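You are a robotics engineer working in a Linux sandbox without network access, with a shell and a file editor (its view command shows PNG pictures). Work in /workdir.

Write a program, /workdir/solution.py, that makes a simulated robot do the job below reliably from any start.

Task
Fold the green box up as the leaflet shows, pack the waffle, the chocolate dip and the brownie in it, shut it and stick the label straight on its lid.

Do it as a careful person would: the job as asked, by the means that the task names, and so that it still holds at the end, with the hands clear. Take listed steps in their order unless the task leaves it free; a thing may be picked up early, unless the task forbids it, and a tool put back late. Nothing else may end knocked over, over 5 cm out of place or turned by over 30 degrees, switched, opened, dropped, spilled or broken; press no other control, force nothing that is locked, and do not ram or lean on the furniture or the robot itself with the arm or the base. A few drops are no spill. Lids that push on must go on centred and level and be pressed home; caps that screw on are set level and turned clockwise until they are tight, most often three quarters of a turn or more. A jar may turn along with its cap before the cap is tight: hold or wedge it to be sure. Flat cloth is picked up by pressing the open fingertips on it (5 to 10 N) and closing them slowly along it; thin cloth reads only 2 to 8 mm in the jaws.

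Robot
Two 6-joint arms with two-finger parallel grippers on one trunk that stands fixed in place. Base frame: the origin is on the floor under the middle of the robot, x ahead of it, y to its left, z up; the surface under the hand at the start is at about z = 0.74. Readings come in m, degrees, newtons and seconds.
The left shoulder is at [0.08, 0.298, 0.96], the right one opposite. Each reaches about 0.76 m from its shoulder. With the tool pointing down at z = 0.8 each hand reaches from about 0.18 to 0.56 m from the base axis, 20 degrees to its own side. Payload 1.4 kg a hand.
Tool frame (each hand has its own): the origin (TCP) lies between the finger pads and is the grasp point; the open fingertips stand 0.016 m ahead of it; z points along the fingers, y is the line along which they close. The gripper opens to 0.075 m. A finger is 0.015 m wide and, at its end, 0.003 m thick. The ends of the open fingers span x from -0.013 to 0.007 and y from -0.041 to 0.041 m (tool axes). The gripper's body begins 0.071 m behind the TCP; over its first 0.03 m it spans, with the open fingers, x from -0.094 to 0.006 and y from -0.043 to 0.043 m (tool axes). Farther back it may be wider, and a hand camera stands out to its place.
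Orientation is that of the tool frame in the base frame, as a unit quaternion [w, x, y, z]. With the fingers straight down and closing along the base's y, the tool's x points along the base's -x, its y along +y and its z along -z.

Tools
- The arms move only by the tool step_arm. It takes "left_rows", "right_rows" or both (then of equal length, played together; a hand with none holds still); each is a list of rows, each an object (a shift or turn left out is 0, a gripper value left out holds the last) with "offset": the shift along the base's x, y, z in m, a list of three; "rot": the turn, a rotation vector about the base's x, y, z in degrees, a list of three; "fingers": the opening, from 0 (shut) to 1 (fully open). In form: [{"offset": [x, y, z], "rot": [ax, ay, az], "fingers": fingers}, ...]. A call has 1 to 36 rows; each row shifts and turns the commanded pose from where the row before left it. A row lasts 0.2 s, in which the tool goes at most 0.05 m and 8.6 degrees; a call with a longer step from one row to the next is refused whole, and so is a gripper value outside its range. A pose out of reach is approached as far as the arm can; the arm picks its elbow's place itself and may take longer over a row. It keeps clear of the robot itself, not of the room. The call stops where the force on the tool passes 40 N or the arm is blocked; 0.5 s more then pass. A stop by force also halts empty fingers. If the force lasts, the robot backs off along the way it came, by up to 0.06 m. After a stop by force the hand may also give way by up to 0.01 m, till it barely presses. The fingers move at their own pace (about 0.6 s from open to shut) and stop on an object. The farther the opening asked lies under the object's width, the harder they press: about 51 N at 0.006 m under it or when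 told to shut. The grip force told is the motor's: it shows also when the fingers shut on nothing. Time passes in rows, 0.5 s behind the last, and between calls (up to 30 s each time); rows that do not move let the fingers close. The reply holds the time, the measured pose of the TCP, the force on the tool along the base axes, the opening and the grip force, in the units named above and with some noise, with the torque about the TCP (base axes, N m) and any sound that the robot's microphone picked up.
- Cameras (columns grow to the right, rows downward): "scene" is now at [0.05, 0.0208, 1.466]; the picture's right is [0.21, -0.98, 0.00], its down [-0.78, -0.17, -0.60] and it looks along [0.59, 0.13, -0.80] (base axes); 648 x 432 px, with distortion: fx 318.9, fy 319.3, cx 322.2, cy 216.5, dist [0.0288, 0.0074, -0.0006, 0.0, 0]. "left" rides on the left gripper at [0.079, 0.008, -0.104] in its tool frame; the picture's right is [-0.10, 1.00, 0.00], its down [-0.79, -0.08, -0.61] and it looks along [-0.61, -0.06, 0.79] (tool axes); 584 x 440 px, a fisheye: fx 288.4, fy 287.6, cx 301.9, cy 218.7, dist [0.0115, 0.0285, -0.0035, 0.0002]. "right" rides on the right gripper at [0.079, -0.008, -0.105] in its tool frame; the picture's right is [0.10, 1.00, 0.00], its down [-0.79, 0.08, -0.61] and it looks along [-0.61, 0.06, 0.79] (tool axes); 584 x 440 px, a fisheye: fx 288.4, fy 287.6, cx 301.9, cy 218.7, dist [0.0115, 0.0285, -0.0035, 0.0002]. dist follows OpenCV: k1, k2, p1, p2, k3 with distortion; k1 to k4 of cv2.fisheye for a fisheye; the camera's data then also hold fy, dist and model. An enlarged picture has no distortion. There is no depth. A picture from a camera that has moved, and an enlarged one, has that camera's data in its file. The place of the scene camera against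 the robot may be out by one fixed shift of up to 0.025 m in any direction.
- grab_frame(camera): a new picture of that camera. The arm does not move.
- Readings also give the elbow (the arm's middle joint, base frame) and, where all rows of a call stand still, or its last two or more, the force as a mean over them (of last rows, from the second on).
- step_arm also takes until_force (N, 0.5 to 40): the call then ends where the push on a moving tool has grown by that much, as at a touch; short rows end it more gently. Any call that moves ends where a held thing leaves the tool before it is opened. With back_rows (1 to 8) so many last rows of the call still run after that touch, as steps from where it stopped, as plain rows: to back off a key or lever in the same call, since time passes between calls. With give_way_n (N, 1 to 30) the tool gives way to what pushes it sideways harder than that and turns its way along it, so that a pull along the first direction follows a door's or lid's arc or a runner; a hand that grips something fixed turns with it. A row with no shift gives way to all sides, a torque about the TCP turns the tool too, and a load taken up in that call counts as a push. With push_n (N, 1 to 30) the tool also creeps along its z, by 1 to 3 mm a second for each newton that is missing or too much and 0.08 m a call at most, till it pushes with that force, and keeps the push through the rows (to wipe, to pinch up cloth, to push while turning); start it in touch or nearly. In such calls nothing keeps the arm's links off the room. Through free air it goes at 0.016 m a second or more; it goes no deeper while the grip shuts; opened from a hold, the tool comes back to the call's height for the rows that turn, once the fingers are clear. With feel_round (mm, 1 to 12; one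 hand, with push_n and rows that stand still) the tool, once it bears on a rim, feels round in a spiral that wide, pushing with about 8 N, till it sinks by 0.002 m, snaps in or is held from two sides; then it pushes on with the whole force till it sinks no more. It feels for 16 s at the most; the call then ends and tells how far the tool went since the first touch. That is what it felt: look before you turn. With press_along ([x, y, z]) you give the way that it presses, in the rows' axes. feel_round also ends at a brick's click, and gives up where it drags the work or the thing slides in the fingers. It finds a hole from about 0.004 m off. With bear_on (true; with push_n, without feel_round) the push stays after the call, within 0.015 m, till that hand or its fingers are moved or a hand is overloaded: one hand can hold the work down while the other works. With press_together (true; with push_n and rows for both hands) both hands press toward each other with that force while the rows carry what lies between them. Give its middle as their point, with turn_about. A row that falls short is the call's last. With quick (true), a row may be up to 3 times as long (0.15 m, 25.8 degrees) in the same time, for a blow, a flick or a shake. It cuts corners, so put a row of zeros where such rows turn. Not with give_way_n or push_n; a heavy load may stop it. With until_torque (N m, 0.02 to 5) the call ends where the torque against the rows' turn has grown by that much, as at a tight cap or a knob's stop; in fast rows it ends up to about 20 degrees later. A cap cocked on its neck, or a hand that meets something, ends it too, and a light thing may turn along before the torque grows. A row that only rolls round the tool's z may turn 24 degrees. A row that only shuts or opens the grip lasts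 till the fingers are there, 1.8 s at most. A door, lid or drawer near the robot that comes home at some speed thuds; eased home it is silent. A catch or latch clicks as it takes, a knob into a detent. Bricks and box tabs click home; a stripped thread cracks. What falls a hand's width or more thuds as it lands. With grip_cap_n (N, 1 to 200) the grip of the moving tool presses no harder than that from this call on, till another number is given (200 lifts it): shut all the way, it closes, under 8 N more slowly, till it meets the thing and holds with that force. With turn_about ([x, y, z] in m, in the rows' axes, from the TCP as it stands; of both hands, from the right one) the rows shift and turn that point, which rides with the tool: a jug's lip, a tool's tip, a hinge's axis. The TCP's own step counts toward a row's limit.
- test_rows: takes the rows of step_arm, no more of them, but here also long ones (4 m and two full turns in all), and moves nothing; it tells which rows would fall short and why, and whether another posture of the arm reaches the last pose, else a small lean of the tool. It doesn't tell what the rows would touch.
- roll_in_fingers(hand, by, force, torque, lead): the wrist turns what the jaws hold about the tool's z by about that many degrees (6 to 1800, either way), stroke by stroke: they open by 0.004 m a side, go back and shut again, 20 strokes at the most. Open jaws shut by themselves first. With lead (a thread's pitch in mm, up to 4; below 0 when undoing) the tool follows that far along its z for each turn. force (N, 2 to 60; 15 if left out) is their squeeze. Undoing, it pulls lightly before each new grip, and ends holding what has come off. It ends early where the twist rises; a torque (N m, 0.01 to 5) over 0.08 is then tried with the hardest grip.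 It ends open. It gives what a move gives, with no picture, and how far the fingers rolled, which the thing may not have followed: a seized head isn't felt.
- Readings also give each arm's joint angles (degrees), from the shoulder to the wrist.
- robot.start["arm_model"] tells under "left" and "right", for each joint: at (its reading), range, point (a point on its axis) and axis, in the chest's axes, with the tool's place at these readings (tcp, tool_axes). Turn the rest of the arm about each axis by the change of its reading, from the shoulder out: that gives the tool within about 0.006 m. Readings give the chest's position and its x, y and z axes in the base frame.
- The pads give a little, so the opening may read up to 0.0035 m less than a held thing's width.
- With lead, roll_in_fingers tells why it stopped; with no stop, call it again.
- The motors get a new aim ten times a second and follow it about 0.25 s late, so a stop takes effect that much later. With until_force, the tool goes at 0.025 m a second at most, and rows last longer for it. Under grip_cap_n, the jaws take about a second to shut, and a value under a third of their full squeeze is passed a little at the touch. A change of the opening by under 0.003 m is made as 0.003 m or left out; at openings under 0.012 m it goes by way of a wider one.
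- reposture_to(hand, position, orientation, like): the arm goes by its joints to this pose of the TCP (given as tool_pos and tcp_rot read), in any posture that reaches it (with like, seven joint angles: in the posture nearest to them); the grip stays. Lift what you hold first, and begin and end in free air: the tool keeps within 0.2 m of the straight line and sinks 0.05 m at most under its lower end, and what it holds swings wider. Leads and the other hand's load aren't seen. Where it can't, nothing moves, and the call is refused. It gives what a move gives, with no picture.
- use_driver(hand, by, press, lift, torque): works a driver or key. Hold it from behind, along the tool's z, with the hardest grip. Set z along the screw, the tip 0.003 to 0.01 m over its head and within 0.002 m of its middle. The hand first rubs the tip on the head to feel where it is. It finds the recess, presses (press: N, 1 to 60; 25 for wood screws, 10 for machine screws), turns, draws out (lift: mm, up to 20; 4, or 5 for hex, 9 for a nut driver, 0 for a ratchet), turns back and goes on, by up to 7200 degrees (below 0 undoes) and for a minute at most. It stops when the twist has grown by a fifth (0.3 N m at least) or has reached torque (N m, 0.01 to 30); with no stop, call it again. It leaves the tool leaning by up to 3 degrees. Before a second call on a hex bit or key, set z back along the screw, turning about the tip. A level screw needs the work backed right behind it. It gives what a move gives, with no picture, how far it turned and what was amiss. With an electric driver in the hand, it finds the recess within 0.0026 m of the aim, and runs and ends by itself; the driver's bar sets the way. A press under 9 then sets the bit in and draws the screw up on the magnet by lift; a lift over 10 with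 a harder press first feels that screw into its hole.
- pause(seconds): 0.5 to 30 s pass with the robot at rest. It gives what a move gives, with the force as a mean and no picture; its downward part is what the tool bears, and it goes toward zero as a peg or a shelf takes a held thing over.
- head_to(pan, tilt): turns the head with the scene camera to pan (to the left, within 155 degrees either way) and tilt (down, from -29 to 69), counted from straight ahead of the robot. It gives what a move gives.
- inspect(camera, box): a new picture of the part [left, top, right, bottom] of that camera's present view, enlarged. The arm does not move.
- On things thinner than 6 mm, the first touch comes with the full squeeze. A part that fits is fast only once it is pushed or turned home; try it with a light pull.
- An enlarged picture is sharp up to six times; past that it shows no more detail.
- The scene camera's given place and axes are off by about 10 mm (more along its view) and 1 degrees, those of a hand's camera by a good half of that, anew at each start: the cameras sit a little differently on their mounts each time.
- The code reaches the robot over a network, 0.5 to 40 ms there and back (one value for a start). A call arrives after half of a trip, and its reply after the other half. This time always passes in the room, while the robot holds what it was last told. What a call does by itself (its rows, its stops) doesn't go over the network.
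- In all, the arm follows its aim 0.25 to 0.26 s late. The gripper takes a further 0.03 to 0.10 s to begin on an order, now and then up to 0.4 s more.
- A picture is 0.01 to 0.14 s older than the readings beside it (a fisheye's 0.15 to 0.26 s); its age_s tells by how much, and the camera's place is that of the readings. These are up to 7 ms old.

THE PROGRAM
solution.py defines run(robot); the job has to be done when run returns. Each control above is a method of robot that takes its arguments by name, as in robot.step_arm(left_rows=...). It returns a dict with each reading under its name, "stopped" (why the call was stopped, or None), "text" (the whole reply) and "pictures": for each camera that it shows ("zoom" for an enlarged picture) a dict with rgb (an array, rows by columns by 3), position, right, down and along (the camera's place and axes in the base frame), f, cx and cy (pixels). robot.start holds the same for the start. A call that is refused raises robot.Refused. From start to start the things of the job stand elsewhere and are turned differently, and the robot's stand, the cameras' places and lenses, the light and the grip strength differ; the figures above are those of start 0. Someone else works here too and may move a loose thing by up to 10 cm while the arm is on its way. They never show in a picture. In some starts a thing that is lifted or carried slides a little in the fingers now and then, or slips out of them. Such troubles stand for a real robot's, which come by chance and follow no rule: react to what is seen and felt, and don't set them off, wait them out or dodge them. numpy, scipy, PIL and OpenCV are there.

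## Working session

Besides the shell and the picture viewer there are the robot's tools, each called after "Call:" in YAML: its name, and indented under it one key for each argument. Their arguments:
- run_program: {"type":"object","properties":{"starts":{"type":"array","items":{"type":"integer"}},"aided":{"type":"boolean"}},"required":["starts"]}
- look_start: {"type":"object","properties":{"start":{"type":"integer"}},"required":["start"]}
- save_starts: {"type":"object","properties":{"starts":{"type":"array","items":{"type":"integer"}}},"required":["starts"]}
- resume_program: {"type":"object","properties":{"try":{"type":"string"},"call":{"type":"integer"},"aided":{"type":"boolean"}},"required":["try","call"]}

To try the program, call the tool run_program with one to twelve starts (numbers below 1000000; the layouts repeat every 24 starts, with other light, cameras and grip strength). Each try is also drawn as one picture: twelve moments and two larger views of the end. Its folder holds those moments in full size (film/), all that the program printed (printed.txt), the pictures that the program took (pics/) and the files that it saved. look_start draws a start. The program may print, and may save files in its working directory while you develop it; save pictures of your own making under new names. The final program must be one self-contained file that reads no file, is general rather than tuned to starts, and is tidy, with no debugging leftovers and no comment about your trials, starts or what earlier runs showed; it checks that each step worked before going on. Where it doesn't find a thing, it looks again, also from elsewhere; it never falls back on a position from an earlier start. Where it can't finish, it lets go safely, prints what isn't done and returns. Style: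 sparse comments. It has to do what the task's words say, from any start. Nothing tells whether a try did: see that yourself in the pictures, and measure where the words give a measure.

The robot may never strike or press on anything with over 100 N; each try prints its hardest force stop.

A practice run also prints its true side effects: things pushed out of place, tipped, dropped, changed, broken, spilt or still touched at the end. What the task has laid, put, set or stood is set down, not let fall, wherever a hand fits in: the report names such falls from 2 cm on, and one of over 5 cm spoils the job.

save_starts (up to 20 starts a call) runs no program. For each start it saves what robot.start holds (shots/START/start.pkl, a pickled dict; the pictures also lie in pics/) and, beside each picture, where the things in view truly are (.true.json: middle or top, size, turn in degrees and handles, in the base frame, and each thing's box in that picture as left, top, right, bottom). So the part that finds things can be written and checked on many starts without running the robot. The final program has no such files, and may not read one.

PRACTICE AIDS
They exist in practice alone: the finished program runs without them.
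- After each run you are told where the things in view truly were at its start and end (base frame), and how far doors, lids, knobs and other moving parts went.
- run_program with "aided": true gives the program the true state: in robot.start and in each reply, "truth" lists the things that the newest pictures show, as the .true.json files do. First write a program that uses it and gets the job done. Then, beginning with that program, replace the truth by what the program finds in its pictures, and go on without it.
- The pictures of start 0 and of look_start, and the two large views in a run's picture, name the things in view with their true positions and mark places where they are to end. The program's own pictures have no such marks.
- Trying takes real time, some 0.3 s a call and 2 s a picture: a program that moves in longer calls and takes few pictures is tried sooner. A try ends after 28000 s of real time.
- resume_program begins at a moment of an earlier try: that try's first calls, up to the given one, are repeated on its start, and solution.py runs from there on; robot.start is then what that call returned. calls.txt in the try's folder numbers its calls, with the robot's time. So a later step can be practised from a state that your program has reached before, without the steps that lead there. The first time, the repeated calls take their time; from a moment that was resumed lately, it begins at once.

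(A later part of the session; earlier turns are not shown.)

```bash
cd /workdir && wc -l src/*.py exp/*.py && cat build.sh && cat src/00_head.py src/50_job.py
```

```text
   147 src/00_head.py
   180 src/10_model.py
   362 src/20_arm.py
   141 src/30_calib.py
   182 src/35_see.py
   111 src/36_things.py
   176 src/50_job.py
   103 src/52_watch.py
    53 src/55_slide.py
   168 src/56_food.py
    80 src/57_layout.py
   342 src/60_fold.py
   126 src/70_lid.py
   130 src/75_label.py
   173 src/80_main.py
    60 exp/aid.py
    32 exp/calib.py
   105 exp/dev.py
    15 exp/e1.py
    17 exp/e10.py
    17 exp/e11.py
    27 exp/e12.py
    12 exp/e13.py
     4 exp/e14.py
     4 exp/e15.py
    18 exp/e2.py
    13 exp/e3.py
    26 exp/e4.py
    27 exp/e5.py
    34 exp/e6.py
    30 exp/e7.py
    28 exp/e8.py
    34 exp/e9.py
    22 exp/f1.py
    16 exp/f2.py
    12 exp/f3.py
     1 exp/from.py
    24 exp/g1.py
    12 exp/h1.py
     7 exp/h2.py
    15 exp/h3.py
     5 exp/h4.py
    19 exp/k1.py
    26 exp/k2.py
    12 exp/k3.py
     1 exp/l1.py
    42 exp/m1.py
    17 exp/prim.py
     7 exp/r1.py
     6 exp/r2.py
  3221 total
#!/bin/bash
# ./build.sh exp/x.py [checkpoint.pkl]
cd /workdir; (for f in src/*.py exp/dev.py $1; do cat $f; echo; echo; done
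if [ -n "$2" ]; then python3 -c "
import base64,zlib,pickle,sys
b=open('$2','rb').read(); print('CK=%r'%base64.b64encode(zlib.compress(b)).decode()); print('resume at call',pickle.loads(b)[0],file=sys.stderr)"; fi) > solution.py; python3 -m py_compile solution.py && echo built
import re
from contextlib import suppress
from itertools import chain, islice, product

import numpy as np
import cv2
from scipy.ndimage import map_coordinates
from scipy.optimize import least_squares, minimize
from scipy.spatial import cKDTree
from scipy.spatial.transform import Rotation

HANDS = ("left", "right")
TABLE = 0.74


# ---------------------------------------------------------------- geometry

def unit(v):
    v = np.asarray(v, float)
    return v / (np.linalg.norm(v) + 1e-12)


def expm(w):
    return cv2.Rodrigues(np.asarray(w, float))[0]


def logm(R):
    return Rotation.from_matrix(R).as_rotvec()


def rx(deg):
    return expm([np.radians(deg), 0, 0])


def ry(deg):
    return expm([0, np.radians(deg), 0])


def rz(deg):
    return expm([0, 0, np.radians(deg)])


def pose(p=(0, 0, 0), R=None):
    T = np.eye(4)
    T[:3, 3] = p
    if R is not None:
        T[:3, :3] = R
    return T


def inv(T):
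    return pose(-T[:3, :3].T @ T[:3, 3], T[:3, :3].T)


def apply(T, P):
    return np.asarray(P, float) @ T[:3, :3].T + T[:3, 3]


def hinge(point, axis, rad):
    R = expm(np.asarray(axis, float) * rad)
    return pose(point - R @ point, R)


def blend(A, B, s):
    turn = logm(B[:3, :3] @ A[:3, :3].T)
    return pose(A[:3, 3] + s * (B[:3, 3] - A[:3, 3]), expm(s * turn) @ A[:3, :3])


def gap(A, B):
    return np.linalg.norm(B[:3, 3] - A[:3, 3]), np.degrees(np.linalg.norm(logm(B[:3, :3] @ A[:3, :3].T)))


def polar(degrees, radius):
    return radius * np.cos(np.radians(degrees)), radius * np.sin(np.radians(degrees))


def tan(degrees):
    return np.tan(np.radians(degrees))


def wrap(deg):
    return (deg + 180.0) % 360.0 - 180.0


def yaw_of(T):
    return np.degrees(np.arctan2(T[1, 0], T[0, 0]))


def read_pose(reply, hand):
    w, x, y, z = reply[hand + "_tcp_rot"]
    return pose(reply[hand + "_tool_pos"], Rotation.from_quat([x, y, z, w]).as_matrix())


DOWN = np.diag([-1.0, 1.0, -1.0])
REAL_JOINTS = [0, 1, 3, 4, 5, 6]


def read_joints(reply, hand):
    return np.radians(np.array(reply[hand + "_joint angles"], float)[REAL_JOINTS])


class Chain:
    """Kinematics of one arm, in the base frame."""

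    def __init__(self, start, hand):
        m = start["arm_model"][hand]
        chest = pose(start["chest position"], np.array(start["chest axes"], float).T)
        self.zero = np.radians(np.array(m["at"], float)[REAL_JOINTS])
        self.low, self.high = np.radians(np.array(m["range"], float)[REAL_JOINTS]).T
        self.points = apply(chest, np.array(m["point"], float)[REAL_JOINTS])
        self.axes = np.array([chest[:3, :3] @ unit(a) for a in np.array(m["axis"], float)[REAL_JOINTS]])
        R = Rotation.from_matrix(np.array(m["tool_axes"], float).T).as_matrix()
        self.home = chest @ pose(m["tcp"], R)

    def frames(self, q):
        T, points, axes = np.eye(4), np.zeros((6, 3)), np.zeros((6, 3))
        for i in range(6):
            points[i] = T[:3, :3] @ self.points[i] + T[:3, 3]
            axes[i] = T[:3, :3] @ self.axes[i]
            T = T @ hinge(self.points[i], self.axes[i], q[i] - self.zero[i])
        return T @ self.home, points, axes

    def fk(self, q):
        return self.frames(q)[0]

    def jacobian(self, q):
        T, points, axes = self.frames(q)
        return T, np.vstack([np.cross(axes, T[:3, 3] - points).T, axes.T])

    def ik(self, goal, q, margin=(0.0, 0.0), stiff=0.15):
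        low, high = self.low + margin[0], self.high - margin[1]
        q = np.array(q, float)
        weight = np.array([1, 1, 1, stiff, stiff, stiff])
        for _ in range(40):
            T, J = self.jacobian(q)
            e = np.r_[goal[:3, 3] - T[:3, 3], logm(goal[:3, :3] @ T[:3, :3].T)] * weight
            J = J * weight[:, None]
            for _ in range(3):
                dq = np.linalg.solve(J.T @ J + 2e-5 * np.eye(6), J.T @ e)
                stuck = ((q <= low) & (dq < 0)) | ((q >= high) & (dq > 0))
                if not stuck.any():
                    break
                J[:, stuck] = 0
            before, q = q, np.clip(q + dq * min(1.0, 0.35 / (np.abs(dq).max() + 1e-9)), low, high)
            if np.abs(q - before).max() < 5e-5:
                break
        return q, np.abs(e).max()
# ---------------------------------------------------------------- the job

HEAD_TILT = 57


def tool(tip, along, camera):
    """Tool pose with the fingertips at tip, the fingers along `along` and the camera's side toward `camera`."""
    z = unit(along)
    x = unit(np.asarray(camera, float) - z * np.dot(camera, z))
    R = np.array([x, np.cross(z, x), z]).T
    return pose(np.asarray(tip, float) - R @ TIP, R)


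class Cell(Rig):
    """The robot with its cameras."""

    def __init__(self, robot):
        super().__init__(robot)
        self.scene_fix = np.eye(4)
        self.B = None
        self.angles = dict.fromkeys(CREASES, 0.0)
        self.locked, self.packed, self.food = set(), set(), {}
        self.attempt = 0

    def force(self, *newtons):
        return self.B[:3, :3] @ np.array(newtons, float)

    def rest_pose(self, arm):
        return pose([0.24, -0.47 * arm.side, 0.99], rz(-25 * arm.side) @ DOWN)

    def obstacles(self):
        return cKDTree(box_points(self.B, self.angles))

    def transit(self, arm, first, last):
        """Poses from here to `first`, and on to `last` by a way that keeps the arm off the box and the other arm."""
        if self.B is None:
            return [arm.true_pose(q) for q in arm.route([first, last])]
        obstacles = self.obstacles()
        A, C = first[:3, 3], last[:3, 3]
        near, out = min(A[0], C[0], self.B[0, 3]), -arm.side * max(-arm.side * A[1], -arm.side * C[1])
        ways = [[]] + [[pose([max(near - back, 0.28), out - arm.side * wide, max(A[2], C[2]) + up], blend(first, last, s)[:3, :3])]
                       for back, wide, up in ((0.03, 0, 0), (0.07, 0.04, 0.02), (0.11, 0.09, 0.04)) for s in (1, 0)]
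        ways += [[shifted(first, [-back, 0, up]), shifted(last, [-back, 0, up])] for back, up in ((0.04, 0.03), (0, 0.07), (-0.05, 0))]
        ways += [[shifted(last, [ahead, -arm.side * 0.12, 0])] for ahead in (0, 0.05)]
        inner = min(A, C, key=lambda p: np.linalg.norm(p - self.B[:3, 3]))

        def beside(wide, back, up, s):
            return pose(np.maximum(inner + self.force(arm.side * wide, -back, up), [0.28, -1, 0]), blend(first, last, s)[:3, :3])

        ways += [[beside(wide, back, up, s)] for back, up in ((0.07, 0), (0.12, 0.02)) for wide in (0.1, 0.17, 0.03) for s in (0.5, inner is C)]
        for x in np.random.default_rng(0).uniform((0.2, 0, 0, 0, 0.04, 0.02, 0), (0.36, 0.12, 0.06, 1, 0.18, 0.12, 0.04), (30, 7)):
            ways.append([beside(*x[:4]), beside(*x[4:], inner is C)][::1 if inner is C else -1])
        best = -np.inf, None
        for via in ways:
            path = arm.route([first, *via, last])
            start = np.argmin([gap(arm.true_pose(q), first) @ np.array([1, 0.001]) for q in path])
            rooms = np.array([np.r_[arm.room(q, obstacles), self.apart({arm: q}) + 0.01] for q in path[start:]])
            spare = (rooms - np.minimum(0.018, np.minimum(rooms[0], rooms[-1]) - 0.004)).min()
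            best = max(best, (spare, path), key=lambda b: b[0])
            if spare >= 0:
                break
        self.trace_route(arm, [w is via for w in ways].index(True), best[0], rooms)
        return [arm.true_pose(q) for q in best[1]]

    def park(self, arms=None, fingers=None):
        try:
            self.play({arm: self.transit(arm, lifted(arm.goal, 0.16), self.rest_pose(arm)) for arm in arms or self.arms}, fingers)
        except Trouble:
            for arm in arms or self.arms:
                self.unwind(arm)

    def unwind(self, arm):
        """Lifts a hand that can't follow its path, and has the robot take it to rest by its joints."""
        T = self.rest_pose(arm)
        with suppress(Trouble):
            self.send({arm: [(shifted(arm.told, [0.02, 0, 0.1]), None)]})
        with suppress(self.robot.Refused):
            x, y, z, w = Rotation.from_matrix(T[:3, :3]).as_quat()
            self.take(self.robot.reposture_to(hand=arm.hand, position=T[:3, 3].tolist(), orientation=[w, x, y, z],
                                              like=np.insert(np.degrees(arm.posture(T)), 2, 0).tolist()))
        arm.restart(self.reply)

    def approach(self, arm, T, fingers, clear=0.11, tolerance=0.0015):
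        """Up, across at a height of `clear` over the table, and down to T, slowly at the end."""
        path = self.transit(arm, lifted(arm.goal, clear), lifted(raised(T, 0.025), clear))
        path += line(path[-1], raised(T, 0.025), 0.04, 7) + line(raised(T, 0.025), T, 0.006)
        self.play({arm: path}, fingers, {arm: np.zeros(3)})
        if tolerance:
            self.settle([arm], tolerance)

    def release(self, arm, opening=0.022, back=0.09):
        """Takes the load off, opens the jaws a little more and draws the hand back along the fingers."""
        arm.contact = TIP
        self.play({arm: [arm.T] * 3}, loads={arm: np.zeros(3)})
        if opening:
            self.grip(arm, min(1.0, (arm.width + opening) / OPEN), grip_cap_n=200)
        self.go({arm: arm.goal @ pose([0, 0, -back])})

    def trying(self, step, *args):
        """Does a step; where it is stopped or out of reach, the hands that made it draw back."""
        busy = [arm for arm in args if isinstance(arm, Arm)] or self.arms
        try:
            step(*args)
            return True
        except Trouble as trouble:
            note("trying", trouble)
            for arm in busy:
                for back in (0.06, 0.03):
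                    with suppress(Trouble):
                        self.release(arm, 0.012, back)
                        break
            return False

    def scene(self):
        view = View(self.robot.grab_frame(camera="scene")["pictures"]["scene"])
        view.T = self.scene_fix @ view.T
        return view

    def zoom(self, points, margin=12):
        """An enlarged scene picture of these points."""
        pixels = self.wide.project(points)
        low = np.maximum(pixels.min(0) - margin, 0)
        high = np.minimum(pixels.max(0) + margin, self.wide.size - 1)
        view = View(self.robot.inspect(camera="scene", box=[int(v) for v in (*low, *high)])["pictures"]["zoom"])
        view.T = self.scene_fix @ view.T
        return view

    def hand_view(self, arm):
        view = View(self.robot.grab_frame(camera=arm.hand)["pictures"][arm.hand])
        view.T = arm.T @ arm.mount
        return view

    def sight_poses(self, arm, B):
        """Varied poses from which the hand's camera sees the blank."""
        rng = np.random.default_rng(3)
        middle = apply(B, mm(0, 50, 0))
        poses = []
        for roll in (-75, -50, -25, 0, 0, 25, 50, 75, 95):
            for _ in range(300):
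                R = (rx(arm.side * rng.uniform(-5, 50)) @ ry(rng.uniform(-40, 15))
                     @ rz(arm.side * (roll + rng.uniform(-12, 12))) @ DOWN)
                T = pose([rng.uniform(0.28, 0.48), -arm.side * rng.uniform(-0.06, 0.2), rng.uniform(0.865, 0.90)], R)
                eye = T @ arm.mount
                look = eye[:3, 2]
                spot = eye[:3, 3] + look * (TABLE - eye[2, 3]) / min(look[2], -0.01)
                if (look[2] < -0.55 and eye[2, 3] > 0.9 and np.linalg.norm(spot - middle) < 0.15
                        and arm.reaches(line(poses[-1] if poses else self.rest_pose(arm), T, 0.1, 25)) is not None):
                    poses.append(T)
                    break
        return poses

    def calibrate(self):
        self.robot.head_to(pan=0, tilt=HEAD_TILT)
        self.park(fingers=1.0)
        self.scene_fix = np.eye(4)
        self.wide = self.scene()
        given = self.wide.T
        B = find_blank(self.wide)
        scene_in_blank = camera_from_blank(self.wide, B)
        if scene_in_blank is None:
            raise Trouble("the flat box was not found")
        sights, tips = {}, {}
        for arm in self.arms:
            sights[arm] = []
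            for T in self.sight_poses(arm, B):
                self.play({arm: line(arm.goal, T, 0.045, 7.5) + [T]})
                view = self.hand_view(arm)
                seen = camera_from_blank(view, B)
                if seen is not None:
                    sights[arm].append((arm.q.copy(), arm.way.copy(), seen, view))
            self.park([arm])
            tips[arm] = fingertips([s[3] for s in sights[arm]], arm.mount)
        self.B, fit = calibrate(self.arms, sights, tips, scene_in_blank, given, B)
        self.scene_fix = self.B @ scene_in_blank @ inv(given)
        self.wide.T = self.scene_fix @ given
        note("calibrated", [len(s) for s in sights.values()], [t is not None for t in tips.values()], np.median(np.abs(fit.fun)))
```

```bash
cd /workdir && cat src/52_watch.py exp/aid.py exp/dev.py src/80_main.py
```

```text
# ---------------------------------------------------------------- keeping track of things

MOVES_WITH = {"front": ["front", "fearL", "fearR"], "outerL": ["outerL topL"], "outerR": ["outerR topR"], "lid": ["lid tuck"]}


class Watcher(Cell):
    def hidden(self, view):
        """Where the arms, or food in the box, may cover the box in a scene picture."""
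        centres, radii = [], []
        for arm in self.arms:
            T, P = arm.T, arm.chain.frames(arm.q)[1]
            centres += [apply(T, np.r_[HULL[:, :3], np.linspace(mm(0, 0, -135), mm(75, 0, -112), 5)]),
                        np.linspace(P[4], P[3], 3), np.linspace(P[3], P[2], 9), np.linspace(P[2], P[1], 9)]
            radii += [HULL[:, 3] + 0.012, [0.022] * 5, [0.075] * 3, [0.06] * 18]
        mask = balls_mask(view, np.concatenate(centres), np.concatenate(radii))
        if "front" in self.locked:
            cv2.fillConvexPoly(mask, cv2.convexHull(view.project(apply(self.B, mm(*product((-92, 92), (-45, 52), (10, 66))))).astype(np.int32)), 1)
        return mask

    def sight(self, groups):
        """Fits the box to an enlarged picture of it; False if too little of it shows where it should."""
        room = apply(self.B, mm(*product((-200, 200), (-160,), (0,)), *product((-190, 190), (130,), (156,))))
        view = self.zoom(np.r_[box_points(self.B, self.angles), room], 8)
        B, angles, there, missing = Sighting(view, self.hidden(view)).fit(self.B, self.angles, groups, self.locked)
        self.trace_sight(view, groups, B, angles, there, missing)
        if there > 40 + 1.5 * missing:
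            self.B, self.angles = B, angles
            return True
        return False

    def look(self, *creases):
        """Finds the box's place and shape anew, after these creases have been worked on."""
        groups = [group for name in creases for group in MOVES_WITH.get(name, [name])]
        if self.sight(groups):
            return
        for _ in range(2):
            view, before = self.scene(), self.B
            self.B = Sighting(view, self.hidden(view)).locate(self.B, self.angles, 45, range(-60, 61, 5))
            if self.sight(groups):
                return
            self.B = before
            self.park([arm for arm in self.arms if not arm.load.any()])
        raise Trouble("the box can't be made out")

    def look_flat(self):
        self.B = find_blank(self.scene())
        self.look()

    def on_table(self, P):
        return (P[..., 0] > self.table_front) & (P[..., 0] < 0.9) & (P[..., 1] < self.table_left) & (P[..., 1] > -0.58)

    def views(self):
        """Scene pictures: the usual one first, then, if more are asked for, with the head turned."""
        yield self.scene()
        try:
            for pan in (25, -25):
                self.robot.head_to(pan=pan, tilt=HEAD_TILT - 5)
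                yield self.scene()
        finally:
            self.robot.head_to(pan=0, tilt=HEAD_TILT)

    def survey(self):
        """Finds the box, the label on its feeder, and the food that lies outside the box."""
        def outside(P):
            return self.on_table(P) & ((distance(self.B, mm(206, 123), P) > 0.01) | ("front" not in self.locked))

        self.look()
        self.food, label = {}, None
        for view in self.views():
            self.food = {**find_food(view, outside), **self.food}
            label = find_label(view, self.on_table) if label is None else label
            if label is not None and {*self.food, *self.packed} == {*FOOD}:
                break
        self.trace_survey(view, label)
        if label is None:
            raise Trouble("the label is not to be seen on its feeder")
        self.label, self.feeder = label, label @ inv(LABEL_ON_FEEDER)

    def own_fingers(self, arm, view):
        mask = np.zeros(view.light.shape, np.uint8)
        for s in (-1, 1):
            pixels = view.project(apply(arm.T, (FINGER + [0, arm.width / 2, 0]) * [1, s, 1]))
            cv2.fillConvexPoly(mask, cv2.convexHull(pixels.astype(np.int32)), 1)
        return cv2.dilate(mask, square(13))

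    def look_closely(self, name):
        """Places this food anew, as the left hand's camera sees it; False if it isn't there."""
        view = self.hand_view(self.left)
        step, F = MARKS[name].fit(view, food_layer(view, name), self.food[name], self.own_fingers(self.left, view), (0.02, 0.012, 0.006, 0.003))
        self.trace_close(view, name, step, F)
        if step < 0.45 or gap(F, self.food[name])[0] > 0.025:
            return False
        self.food[name] = raised(F, TABLE - F[2, 3])
        return True

    def look_at_label(self, arm):
        view = self.hand_view(arm)
        step, F = MARKS["label"].fit(view, paper_layer(view, self.label[:3, 3]), self.label, self.own_fingers(arm, view), (0.012, 0.006, 0.003, 0.0015))
        self.trace_close(view, "label", step, F)
        if step < 0.2 or gap(F, self.label)[0] > 0.02:
            return False
        self.label = F
        return True
EDGE=[.22,.21,.29,.2,.29,.29,.2,.29,.27,.3,.21,.27,.32,.36,.25,.26,.25,.28,.27,.3,.27,.37,.26,.29]
LAY=[(.43,.09),(.41,.06),(.40,-.06),(.32,0),(.47,-.07),(.42,.04),(.46,.21),(.42,.12),(.39,-.04),(.40,-.03),(.47,.07),(.45,-.02),(.42,-.10),(.55,.03),(.50,-.05),(.46,-.04),(.48,.03),(.48,-.02),(.40,.07),(.46,-.08),(.41,.04),(.44,-.03),(.46,-.01),(.54,-.01)]
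STEPS='calibrate survey choose_place arrange fold_left fold_right lock_sides turn_for_packing pack_food fold_wings shut_lid stick_label'.split()
TALL=[[-200,-160,0],[200,-160,0],[-190,130,260],[190,130,260]]
def things_line():
    return ' '.join('%s%s,%.0f,t%s'%(k[0],np.round(np.array(t['centre'])*1000).astype(int).tolist(),t['yaw'],t['tilt']) for k,t in Dev.truth.items() if k in ('waffle','brownie','chocolate dip','label'))
def record(j,view,tag):
    Dev.k=getattr(Dev,'k',0)+1
    d=dict(tag=tag,rgb=cv2.imencode('.png',view.rgb)[1],view={k:getattr(view,k) for k in ('T','f','c','model','dist','size')},B=j.B,angles=dict(j.angles),truth=Dev.truth,known=dict(Dev.known),call=Dev.n,toff=j.toff,arms=[(a.T,a.width,a.chain.frames(a.q)[1]) for a in j.arms],before=getattr(j,'before',None))
    pickle.dump(d,open('v%03d_%03d.pkl'%(Dev.n,Dev.k),'wb'))
class Aided(Job):
    def trace(j,tag='',arm=None):
        note(tag,things_line() if tag.split(' ')[0] in 'gripped set touch pulled over laid off pinned'.split() or tag=='pushed' else truth_line(),arm_line(j,[arm]) if arm else '')
    def trace_route(j,arm,n,spare,rooms):
        if n or spare<0: note('route',arm.hand,'via',n,'spare %.0f'%(spare*1000),'least %.0f'%(rooms.min()*1000))
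    def mark(j,name): ckpt(j,name)
    def sync(j):
        for n in CREASES: j.angles.setdefault(n,0.0)
        j.before=(j.B,dict(j.angles))
        if not hasattr(j,'toff'):
            j.toff=j.B@inv(true_B()); note('toff',j.toff[:3,3]*1000)
            j.table_front=EDGE[int(np.argmin(np.linalg.norm(np.array(LAY)-Dev.truth['green box']['centre'][:2],axis=1)))]; j.table_left=0.58
        if 'green box' in Dev.truth: j.B=j.toff@true_B()
        for k,n in NAMES.items():
            if k in Dev.known: j.angles[n]=Dev.known[k]['now']
        for s_,side,c in ((-1,'left','L'),(1,'right','R')):
            if side+' outer wall' not in Dev.truth:
                for k,r in ((' wall top',0.068),(' inner wall',0.0748)):
                    if side+k in Dev.truth:
                        x,y,z=apply(inv(j.B)@j.toff,Dev.truth[side+k]['pivot']); j.angles['outer'+c]=np.degrees(np.arctan2(z+0.0008,s_*x-0.1033)); break
    def look(j,*creases):
        P=np.concatenate([apply(T,PANELS[n][3]) for n,T in panel_poses(j.B,j.angles).items()]+[apply(j.B,mm(*TALL)*[1,1,0.6])])
        v=j.zoom(P,8); j.sync(); record(j,v,'look '+' '.join(creases)); note('look',*creases,np.round(j.B[:2,3]*1000),'%.0f'%yaw_of(j.B),' '.join('%s=%.0f%s'%(SHORT[k],j.angles[n],'' if k in Dev.truth else '?') for k,n in NAMES.items() if abs(j.angles[n])>0.6)); Dev.last=v
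    look_flat=look
    def things(j):
        for k in FOOD:
            if k in Dev.truth:
                t=Dev.truth[k]; F=j.toff@pose([*t['centre'][:2],TABLE],rz(t['yaw'])); F[2,3]=TABLE
                if k in j.food and abs(wrap(yaw_of(F)-yaw_of(j.food[k])))>90: F=F@pose(R=rz(180))
                j.food[k]=F
                if distance(j.B,mm(200,120),F[None,:3,3])[0]<0 and j.angles['outerL']>80: j.food.pop(k)
        if 'label' in Dev.truth: t=Dev.truth['label']; j.label=j.toff@pose(t['centre'],rz(t['yaw']))
        if not hasattr(j,'feeder') and 'label' in Dev.truth: j.feeder=j.label@inv(LABEL_ON_FEEDER)
        if 'label feeder' in Dev.truth: t=Dev.truth['label feeder']; j.feeder=j.toff@pose([*t['centre'][:2],TABLE],rz(t['yaw']))
    def survey(j):
        if not hasattr(j,'food'): j.food={}
        v=j.scene(); j.sync(); j.things(); record(j,v,'survey'); note('survey',things_line())
    def look_closely(j,name):
        v=j.hand_view(j.left); j.things(); record(j,v,'close '+name); return True
    def look_at_label(j,arm):
        v=j.hand_view(arm); j.things(); record(j,v,'close label'); return True
    def holds_label(j,arm):
        v=j.hand_view(arm); record(j,v,'held label'); note('held',things_line()); return 'label' in Dev.truth and Dev.truth['label']['centre'][2]>0.825
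def experiment(j):
    j.attempt=0
    try:
        for name in STEPS[STEPS.index(globals().get('FROM','calibrate')):STEPS.index(globals().get('TO','stick_label'))+1]:
            note('==',name); getattr(j,name)(); ckpt(j,name)
    except Trouble as e: note('TROUBLE',e,traceback.format_exc().splitlines()[-7::2][:3])
    j.survey(); snap(j,'end',TALL,arms=[])
import pickle, base64, os, traceback, time, zlib
np.set_printoptions(linewidth=200, suppress=True, precision=1)
LOG = open('log.txt', 'w')
def note(*a):
    print('[%d]' % Dev.n, *[np.round(x, 2) if isinstance(x, (float, np.floating, np.ndarray)) else x for x in a], file=LOG, flush=True)
def moved(r):
    new={t['name'].replace('green box ', ''): t for t in r.get('truth',[])}
    return ' '.join('%s=%.0f'%(SHORT[k],t['now']) for k,t in new.items() if k in SHORT and k in Dev.truth and abs(t['now']-Dev.truth[k]['now'])>0.7)
class Dev:
    n = 0
    moves = []
    job = None
    truth = {}
    known = {}
    def __init__(self, robot): self.r = robot; self.start = robot.start; self.Refused = robot.Refused
    def __getattr__(self, name):
        def call(**k):
            Dev.n += 1
            r = getattr(self.r, name)(**k)
            if r.get('stopped'): note('STOPPED', r['stopped'])
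            extra = [l for l in r['text'].splitlines() if not l.startswith(('t:', 'left_', 'right_', 'chest', 'head pan', 'left joints', 'right joints', 'stops so far', 'stopped in'))]
            if name == 'step_arm' and extra: note('TEXT', extra)
            if name == 'step_arm' and Dev.job is not None:
                for a in Dev.job.arms:
                    if a.hand + '_rows' in k: Dev.moves.append((a.hand, a.told.copy(), read_pose(r, a.hand), read_joints(r, a.hand), r[a.hand + '_wrist_force'], r[a.hand + '_ft_torque'], a.aim.copy(), a.way.copy(), Dev.n, a.goal.copy(), a.strain.copy(), r[a.hand + '_grip_width'], moved(r)))
            if 'truth' in r: Dev.truth = {t['name'].replace('green box ', ''): t for t in r['truth']}; Dev.known.update({k: dict(t, call=Dev.n) for k, t in Dev.truth.items()})
            return r
        return call
def ckpt(job, name):
    r = job.robot; job.robot = None; job.reply = None
    w = job.wide; keep = {k: w.__dict__.pop(k) for k in ('rgb', 'light', 'green', 'greenness', 'warmth', 'yellowness') if k in w.__dict__}
    d = dict(job.__dict__); d['arms'] = [dict(a.__dict__, chain=a.chain.__dict__) for a in job.arms]; d.pop('left'); d.pop('right'); d['wide'] = dict(w.__dict__)
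    pickle.dump((Dev.n, d), open('ck_%s.pkl' % name, 'wb')); job.robot = r; w.__dict__.update(keep)
    note('CKPT', name, 'call', Dev.n)
def restore(cls, robot, blob):
    Dev.n, d = pickle.loads(blob)
    job = cls.__new__(cls); job.__dict__.update(d); job.robot = robot; job.clicks = 0
    def mk(c, dd):
        o = c.__new__(c); o.__dict__.update(dd); return o
    job.arms = [mk(Arm, dict(dict(load=np.zeros(3), strain=np.zeros(6), contact=TIP, cargo=np.zeros((0, 3))), **dict(a, chain=mk(Chain, a['chain'])))) for a in d['arms']]; job.left, job.right = job.arms; job.wide = mk(View, d['wide'])
    return job
SHORT = {'front wall': 'F', 'back wall': 'B', 'lid': 'lid', 'tuck flap': 'tuck'}
for s_ in ('left', 'right'):
    for a_, b_ in (('front ear', 'fe'), ('back ear', 'be'), ('outer wall', 'o'), ('wall top', 't'), ('inner wall', 'i'), ('lid wing', 'w')): SHORT[s_ + ' ' + a_] = b_ + s_[0].upper()
SHOW = []
def truth_line():
    t = Dev.truth
    if 'green box' not in t: return ''
    b = t['green box']
    return 'box %s %.0f tilt %s | ' % (b['centre'], b['yaw'], b['tilt']) + ' '.join('%s=%.0f' % (SHORT[k], t[k]['now']) for k in SHORT if k in t and abs(t[k]['now'])>0.5 and (SHORT[k] in SHOW or not SHOW))
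def arm_line(job, arms=None):
    return ' '.join('%s tip %s err %s F %s w%.0f' % (a.hand[0], np.round(apply(inv(job.B) @ a.T, TIP) * 1000, 1), np.round(job.B[:3, :3].T @ (apply(a.T, TIP) - apply(a.goal, TIP)) * 1000, 1), np.round(job.B[:3, :3].T @ a.force), a.width * 1000) for a in (job.arms if arms is None else arms))
SNAPS = []
def snap(job, name, pts=None, cam=None, arms=None):
    if cam: v = job.hand_view(cam)
    else: v = job.zoom(apply(job.B, (np.array([[-200, -130, 0], [200, -130, 0], [-200, 150, 150], [200, 150, 150]]) if pts is None else np.array(pts)) / 1000))
    im = cv2.resize(v.rgb[:, :, ::-1], (648, 436)); im = (255 * (im / 255.) ** 0.7).astype(np.uint8)
    cv2.putText(im, name, (5, 20), 0, 0.7, (0, 255, 255), 2); SNAPS.append(im)
    note(name, truth_line(), arm_line(job, arms))
    return v
def sheet():
    for k in range(0, len(SNAPS), 9):
        ims = SNAPS[k:k + 9]; ims = ims + [np.zeros_like(ims[0])] * (-len(ims) % 3)
        g = np.vstack([np.hstack(ims[i:i + 3]) for i in range(0, len(ims), 3)])
        cv2.imwrite('sheet%d.jpg' % (k // 9), cv2.resize(g, None, fx=0.8, fy=0.8, interpolation=cv2.INTER_AREA))
def run(robot):
    robot = Dev(robot); cls = globals().get('Aided', Job)
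    try:
        job = restore(cls, robot, zlib.decompress(base64.b64decode(CK))) if 'CK' in globals() else cls(robot)
        Dev.job = job
        experiment(job)
    except Exception:
        note(traceback.format_exc())
    try: ckpt(job, 'end')
    except Exception: pass
    sheet(); pickle.dump(Dev.moves, open('moves.pkl', 'wb'))
def closeup(job, arm, name, point, half=22):
    v = View(job.robot.start['pictures'][arm.hand]) if False else None
    if not hasattr(job, 'fish'):
        w = job.hand_view(arm); job.fish = dict(f=w.f, c=w.c, model=w.model, dist=w.dist)
    w = View.__new__(View); w.__dict__.update(job.fish)
    p = w.project(np.array([point]), arm.mount)[0]
    r = job.robot.inspect(camera=arm.hand, box=[int(p[0] - half * 1.5), int(p[1] - half), int(p[0] + half * 1.5), int(p[1] + half)])
    im = cv2.resize(np.asarray(r['pictures']['zoom']['rgb'])[:, :, ::-1], (648, 436)); im = (255 * (im / 255.) ** 0.6).astype(np.uint8)
    cv2.putText(im, name, (5, 20), 0, 0.7, (0, 255, 255), 2); SNAPS.append(im)
NAMES = {'front wall': 'front', 'back wall': 'back', 'lid': 'lid', 'tuck flap': 'tuck'}
for s_, c_ in (('left', 'L'), ('right', 'R')):
    for a_, b_ in (('front ear', 'fear'), ('back ear', 'bear'), ('outer wall', 'outer'), ('wall top', 'top'), ('inner wall', 'inner'), ('lid wing', 'wing')): NAMES[s_ + ' ' + a_] = b_ + c_
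def true_B():
    t = Dev.truth; b = t['green box']
    P, Q = [(0, 0)], [b['centre'][:2]]
    for k, p in (('front wall', (0, -61.6)), ('back wall', (0, 61.6)), ('left outer wall', (-103.3, 0)), ('right outer wall', (103.3, 0))):
        if k in t: P.append(p); Q.append(t[k]['pivot'][:2])
    P, Q = np.array(P) / 1000, np.array(Q)
    f = least_squares(lambda x: np.r_[((P @ rz(x[2])[:2, :2].T + x[:2] - Q) * 1000).ravel(), wrap(x[2] - b['yaw'])], [*b['centre'][:2], b['yaw']]).x
    return pose([f[0], f[1], TABLE + CARD], rz(f[2]))
def tlook(j, tag='', arms=None, pic=None):
    """dev: pose and angles from the truth"""
    if pic is None: j.scene()
    else: snap(j, tag, pic, arms=arms or [])
    if not hasattr(j, 'toff'): j.toff = j.B @ inv(true_B()); note('toff', j.toff[:3, 3] * 1000)
    if 'green box' in Dev.truth: j.B = j.toff @ true_B()
    for k, n in NAMES.items():
        if k in Dev.truth: j.angles[n] = Dev.truth[k]['now']
    if pic is None: note(tag, truth_line(), arm_line(j, arms) if arms else '')
# ---------------------------------------------------------------- the whole job

class Job(Labeller):
    def until(self, step, arm, crease, low, high=360, tries=6, hold=None):
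        """Repeats a step, with the other hand holding the box, till this crease is seen between these angles."""
        for self.attempt in range(tries):
            if low < self.angles[crease] < high:
                return
            (hold or self.hold)(self.other(arm))
            self.trying(step, arm)
            self.park([arm])
            self.look(crease)
        if not low < self.angles[crease] < high:
            raise Trouble("the box's %s panel stays at %.0f degrees" % (crease, self.angles[crease]))

    def fold_left(self):
        L, R = self.arms
        self.until(self.crease_back_ear, L, "bearL", 83)
        self.until(self.lift_front_ear, L, "fearL", 9)
        self.until(self.lift_front_wall, L, "front", 15, tries=2)
        self.until(self.flatten_front_ear, L, "fearL", -90, 12)
        self.mark("wall20")
        self.until(self.overbend_front_wall, L, "front", 83)
        self.until(self.crease_front_ear, L, "fearL", 84)
        self.until(self.lift_side, L, "outerL", 22)
        self.let_go(R)
        self.park([R])

    def fold_right(self):
        R = self.right
        self.until(self.crease_back_ear, R, "bearR", 83)
        self.until(self.crease_front_ear, R, "fearR", 84)
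        self.until(self.lift_side, R, "outerR", 22)
        with suppress(Trouble):
            self.until(self.right_front_wall, R, "front", 84.5, 90.5, tries=4)

    def lock_side(self, arm):
        """Rolls a side in till both of its tabs are heard to click."""
        for _ in range(4):
            if self.trying(self.roll_side, arm):
                if self.clicks >= 2:
                    return
                self.release(arm, 0.04)
            self.park([arm])
            self.look("outer" + "LR"[arm.side > 0])
        raise Trouble("the %s side is not locked" % arm.hand)

    def lock_sides(self):
        L, R = self.arms
        self.let_go(L)
        self.park([L])
        for _ in range(4):
            self.hold(R, (-8, 3, 0), (-0.7, 0.6, -1))
            gripping = self.trying(self.raise_back_wall, L)
            self.release(R, 0, 0.12)
            self.park([R])
            self.look("back")
            if gripping and self.trying(self.trim_back_wall, L) and self.angles["back"] > 83:
                break
            self.release(L, back=0.07)
            self.park([L])
            self.look("back", "bearL")
        else:
            raise Trouble("the back wall is not up")
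        self.mark("free")
        self.lock_side(R)
        self.release(L, 0.017, 0.07)
        self.park([L])
        self.look("outerL")
        self.mark("right")
        self.lock_side(L)
        self.release(L)
        self.release(R)
        self.park()
        self.look()

    def turn_for_packing(self):
        self.hold_side(self.left)
        self.turn_box(self.left, self.packing_place)
        self.release(self.left)
        self.park()
        self.look()

    def pack_food(self):
        for name in FOOD:
            for _ in range(7):
                self.survey()
                if name not in self.food:
                    break
                if gap(self.B, self.packing_place) @ np.array([1, 0.002]) > 0.04:
                    self.turn_for_packing()
                if self.packing(name, self.food[name]):
                    self.trying(self.pack, name)
                else:
                    self.trying(self.move_aside, name, apply(self.B, patch(mm(260, 200), 0.03)))
                self.park([self.left])
            else:
                raise Trouble("the %s is not in the box" % name)

    def fold_wing(self, arm):
        if self.angles["wing" + "LR"[arm.side > 0]] < 40:
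            self.swing_wing(arm)
            self.park([arm])
            self.look("wing" + "LR"[arm.side > 0])
        self.squeeze_wing(arm)

    def fold_wings(self):
        L, R = self.arms
        self.hold_side(L)
        self.turn_box(L, self.last_place)
        self.bear({L: [0, 0, -16]})
        self.look()
        self.until(self.fold_wing, R, "wingR", 84, hold=self.hold_side)
        self.release(L)
        self.park([L])
        self.look()
        self.until(self.fold_wing, L, "wingL", 84, hold=self.hold_side)

    def shut_lid(self):
        L, R = self.arms
        for _ in range(3):
            self.hold_side(R)
            if self.trying(self.swing_tuck, L):
                self.release(R)
                if self.trying(self.clasp_lid, R):
                    break
                self.park([R])
                self.release(L, back=0.04)
            self.park([L])
            self.look("lid", "tuck")
        else:
            raise Trouble("the tuck flap is not folded in")
        self.park([L])
        self.mark("clasped")
        self.trying(self.lower_lid, R)
        self.park([R])
        self.look("lid", "tuck")
        for _ in range(3 * (self.angles["lid"] > 55)):
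            self.trying(self.press_lid, R)
            self.park([R])
            self.look("lid")
            if self.angles["lid"] > 87:
                return
        raise Trouble("the lid is not shut")

    def stick_label(self):
        self.park()
        self.survey()
        for attempt in range(6):
            plans = self.label_plans(self.B)
            if not plans:
                raise Trouble("the label is out of reach")
            arm, take, lay, pins = plans[attempt // 2 % len(plans)]
            note("label plan", arm.hand, take, lay, len(plans))
            if self.trying(self.peel_label, arm, take) and self.holds_label(arm):
                self.trying(self.lay_label, arm, lay, pins)
            self.park()
            self.survey()
            if self.label_on_lid():
                self.trying(self.rub_label, self.right)
                self.park()
                return
        raise Trouble("the label is not on the lid")

    def label_on_lid(self):
        u, v, z = apply(inv(self.B), self.label[:3, 3])
        return abs(u) < 0.09 and abs(v) < 0.05 and z < LID_TOP + 0.02

    def work(self):
        for step in (self.calibrate, self.survey, self.choose_place, self.arrange, self.fold_left, self.fold_right,
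                     self.lock_sides, self.turn_for_packing, self.pack_food, self.fold_wings, self.shut_lid, self.stick_label):
            step()
            self.mark(step.__name__)
```

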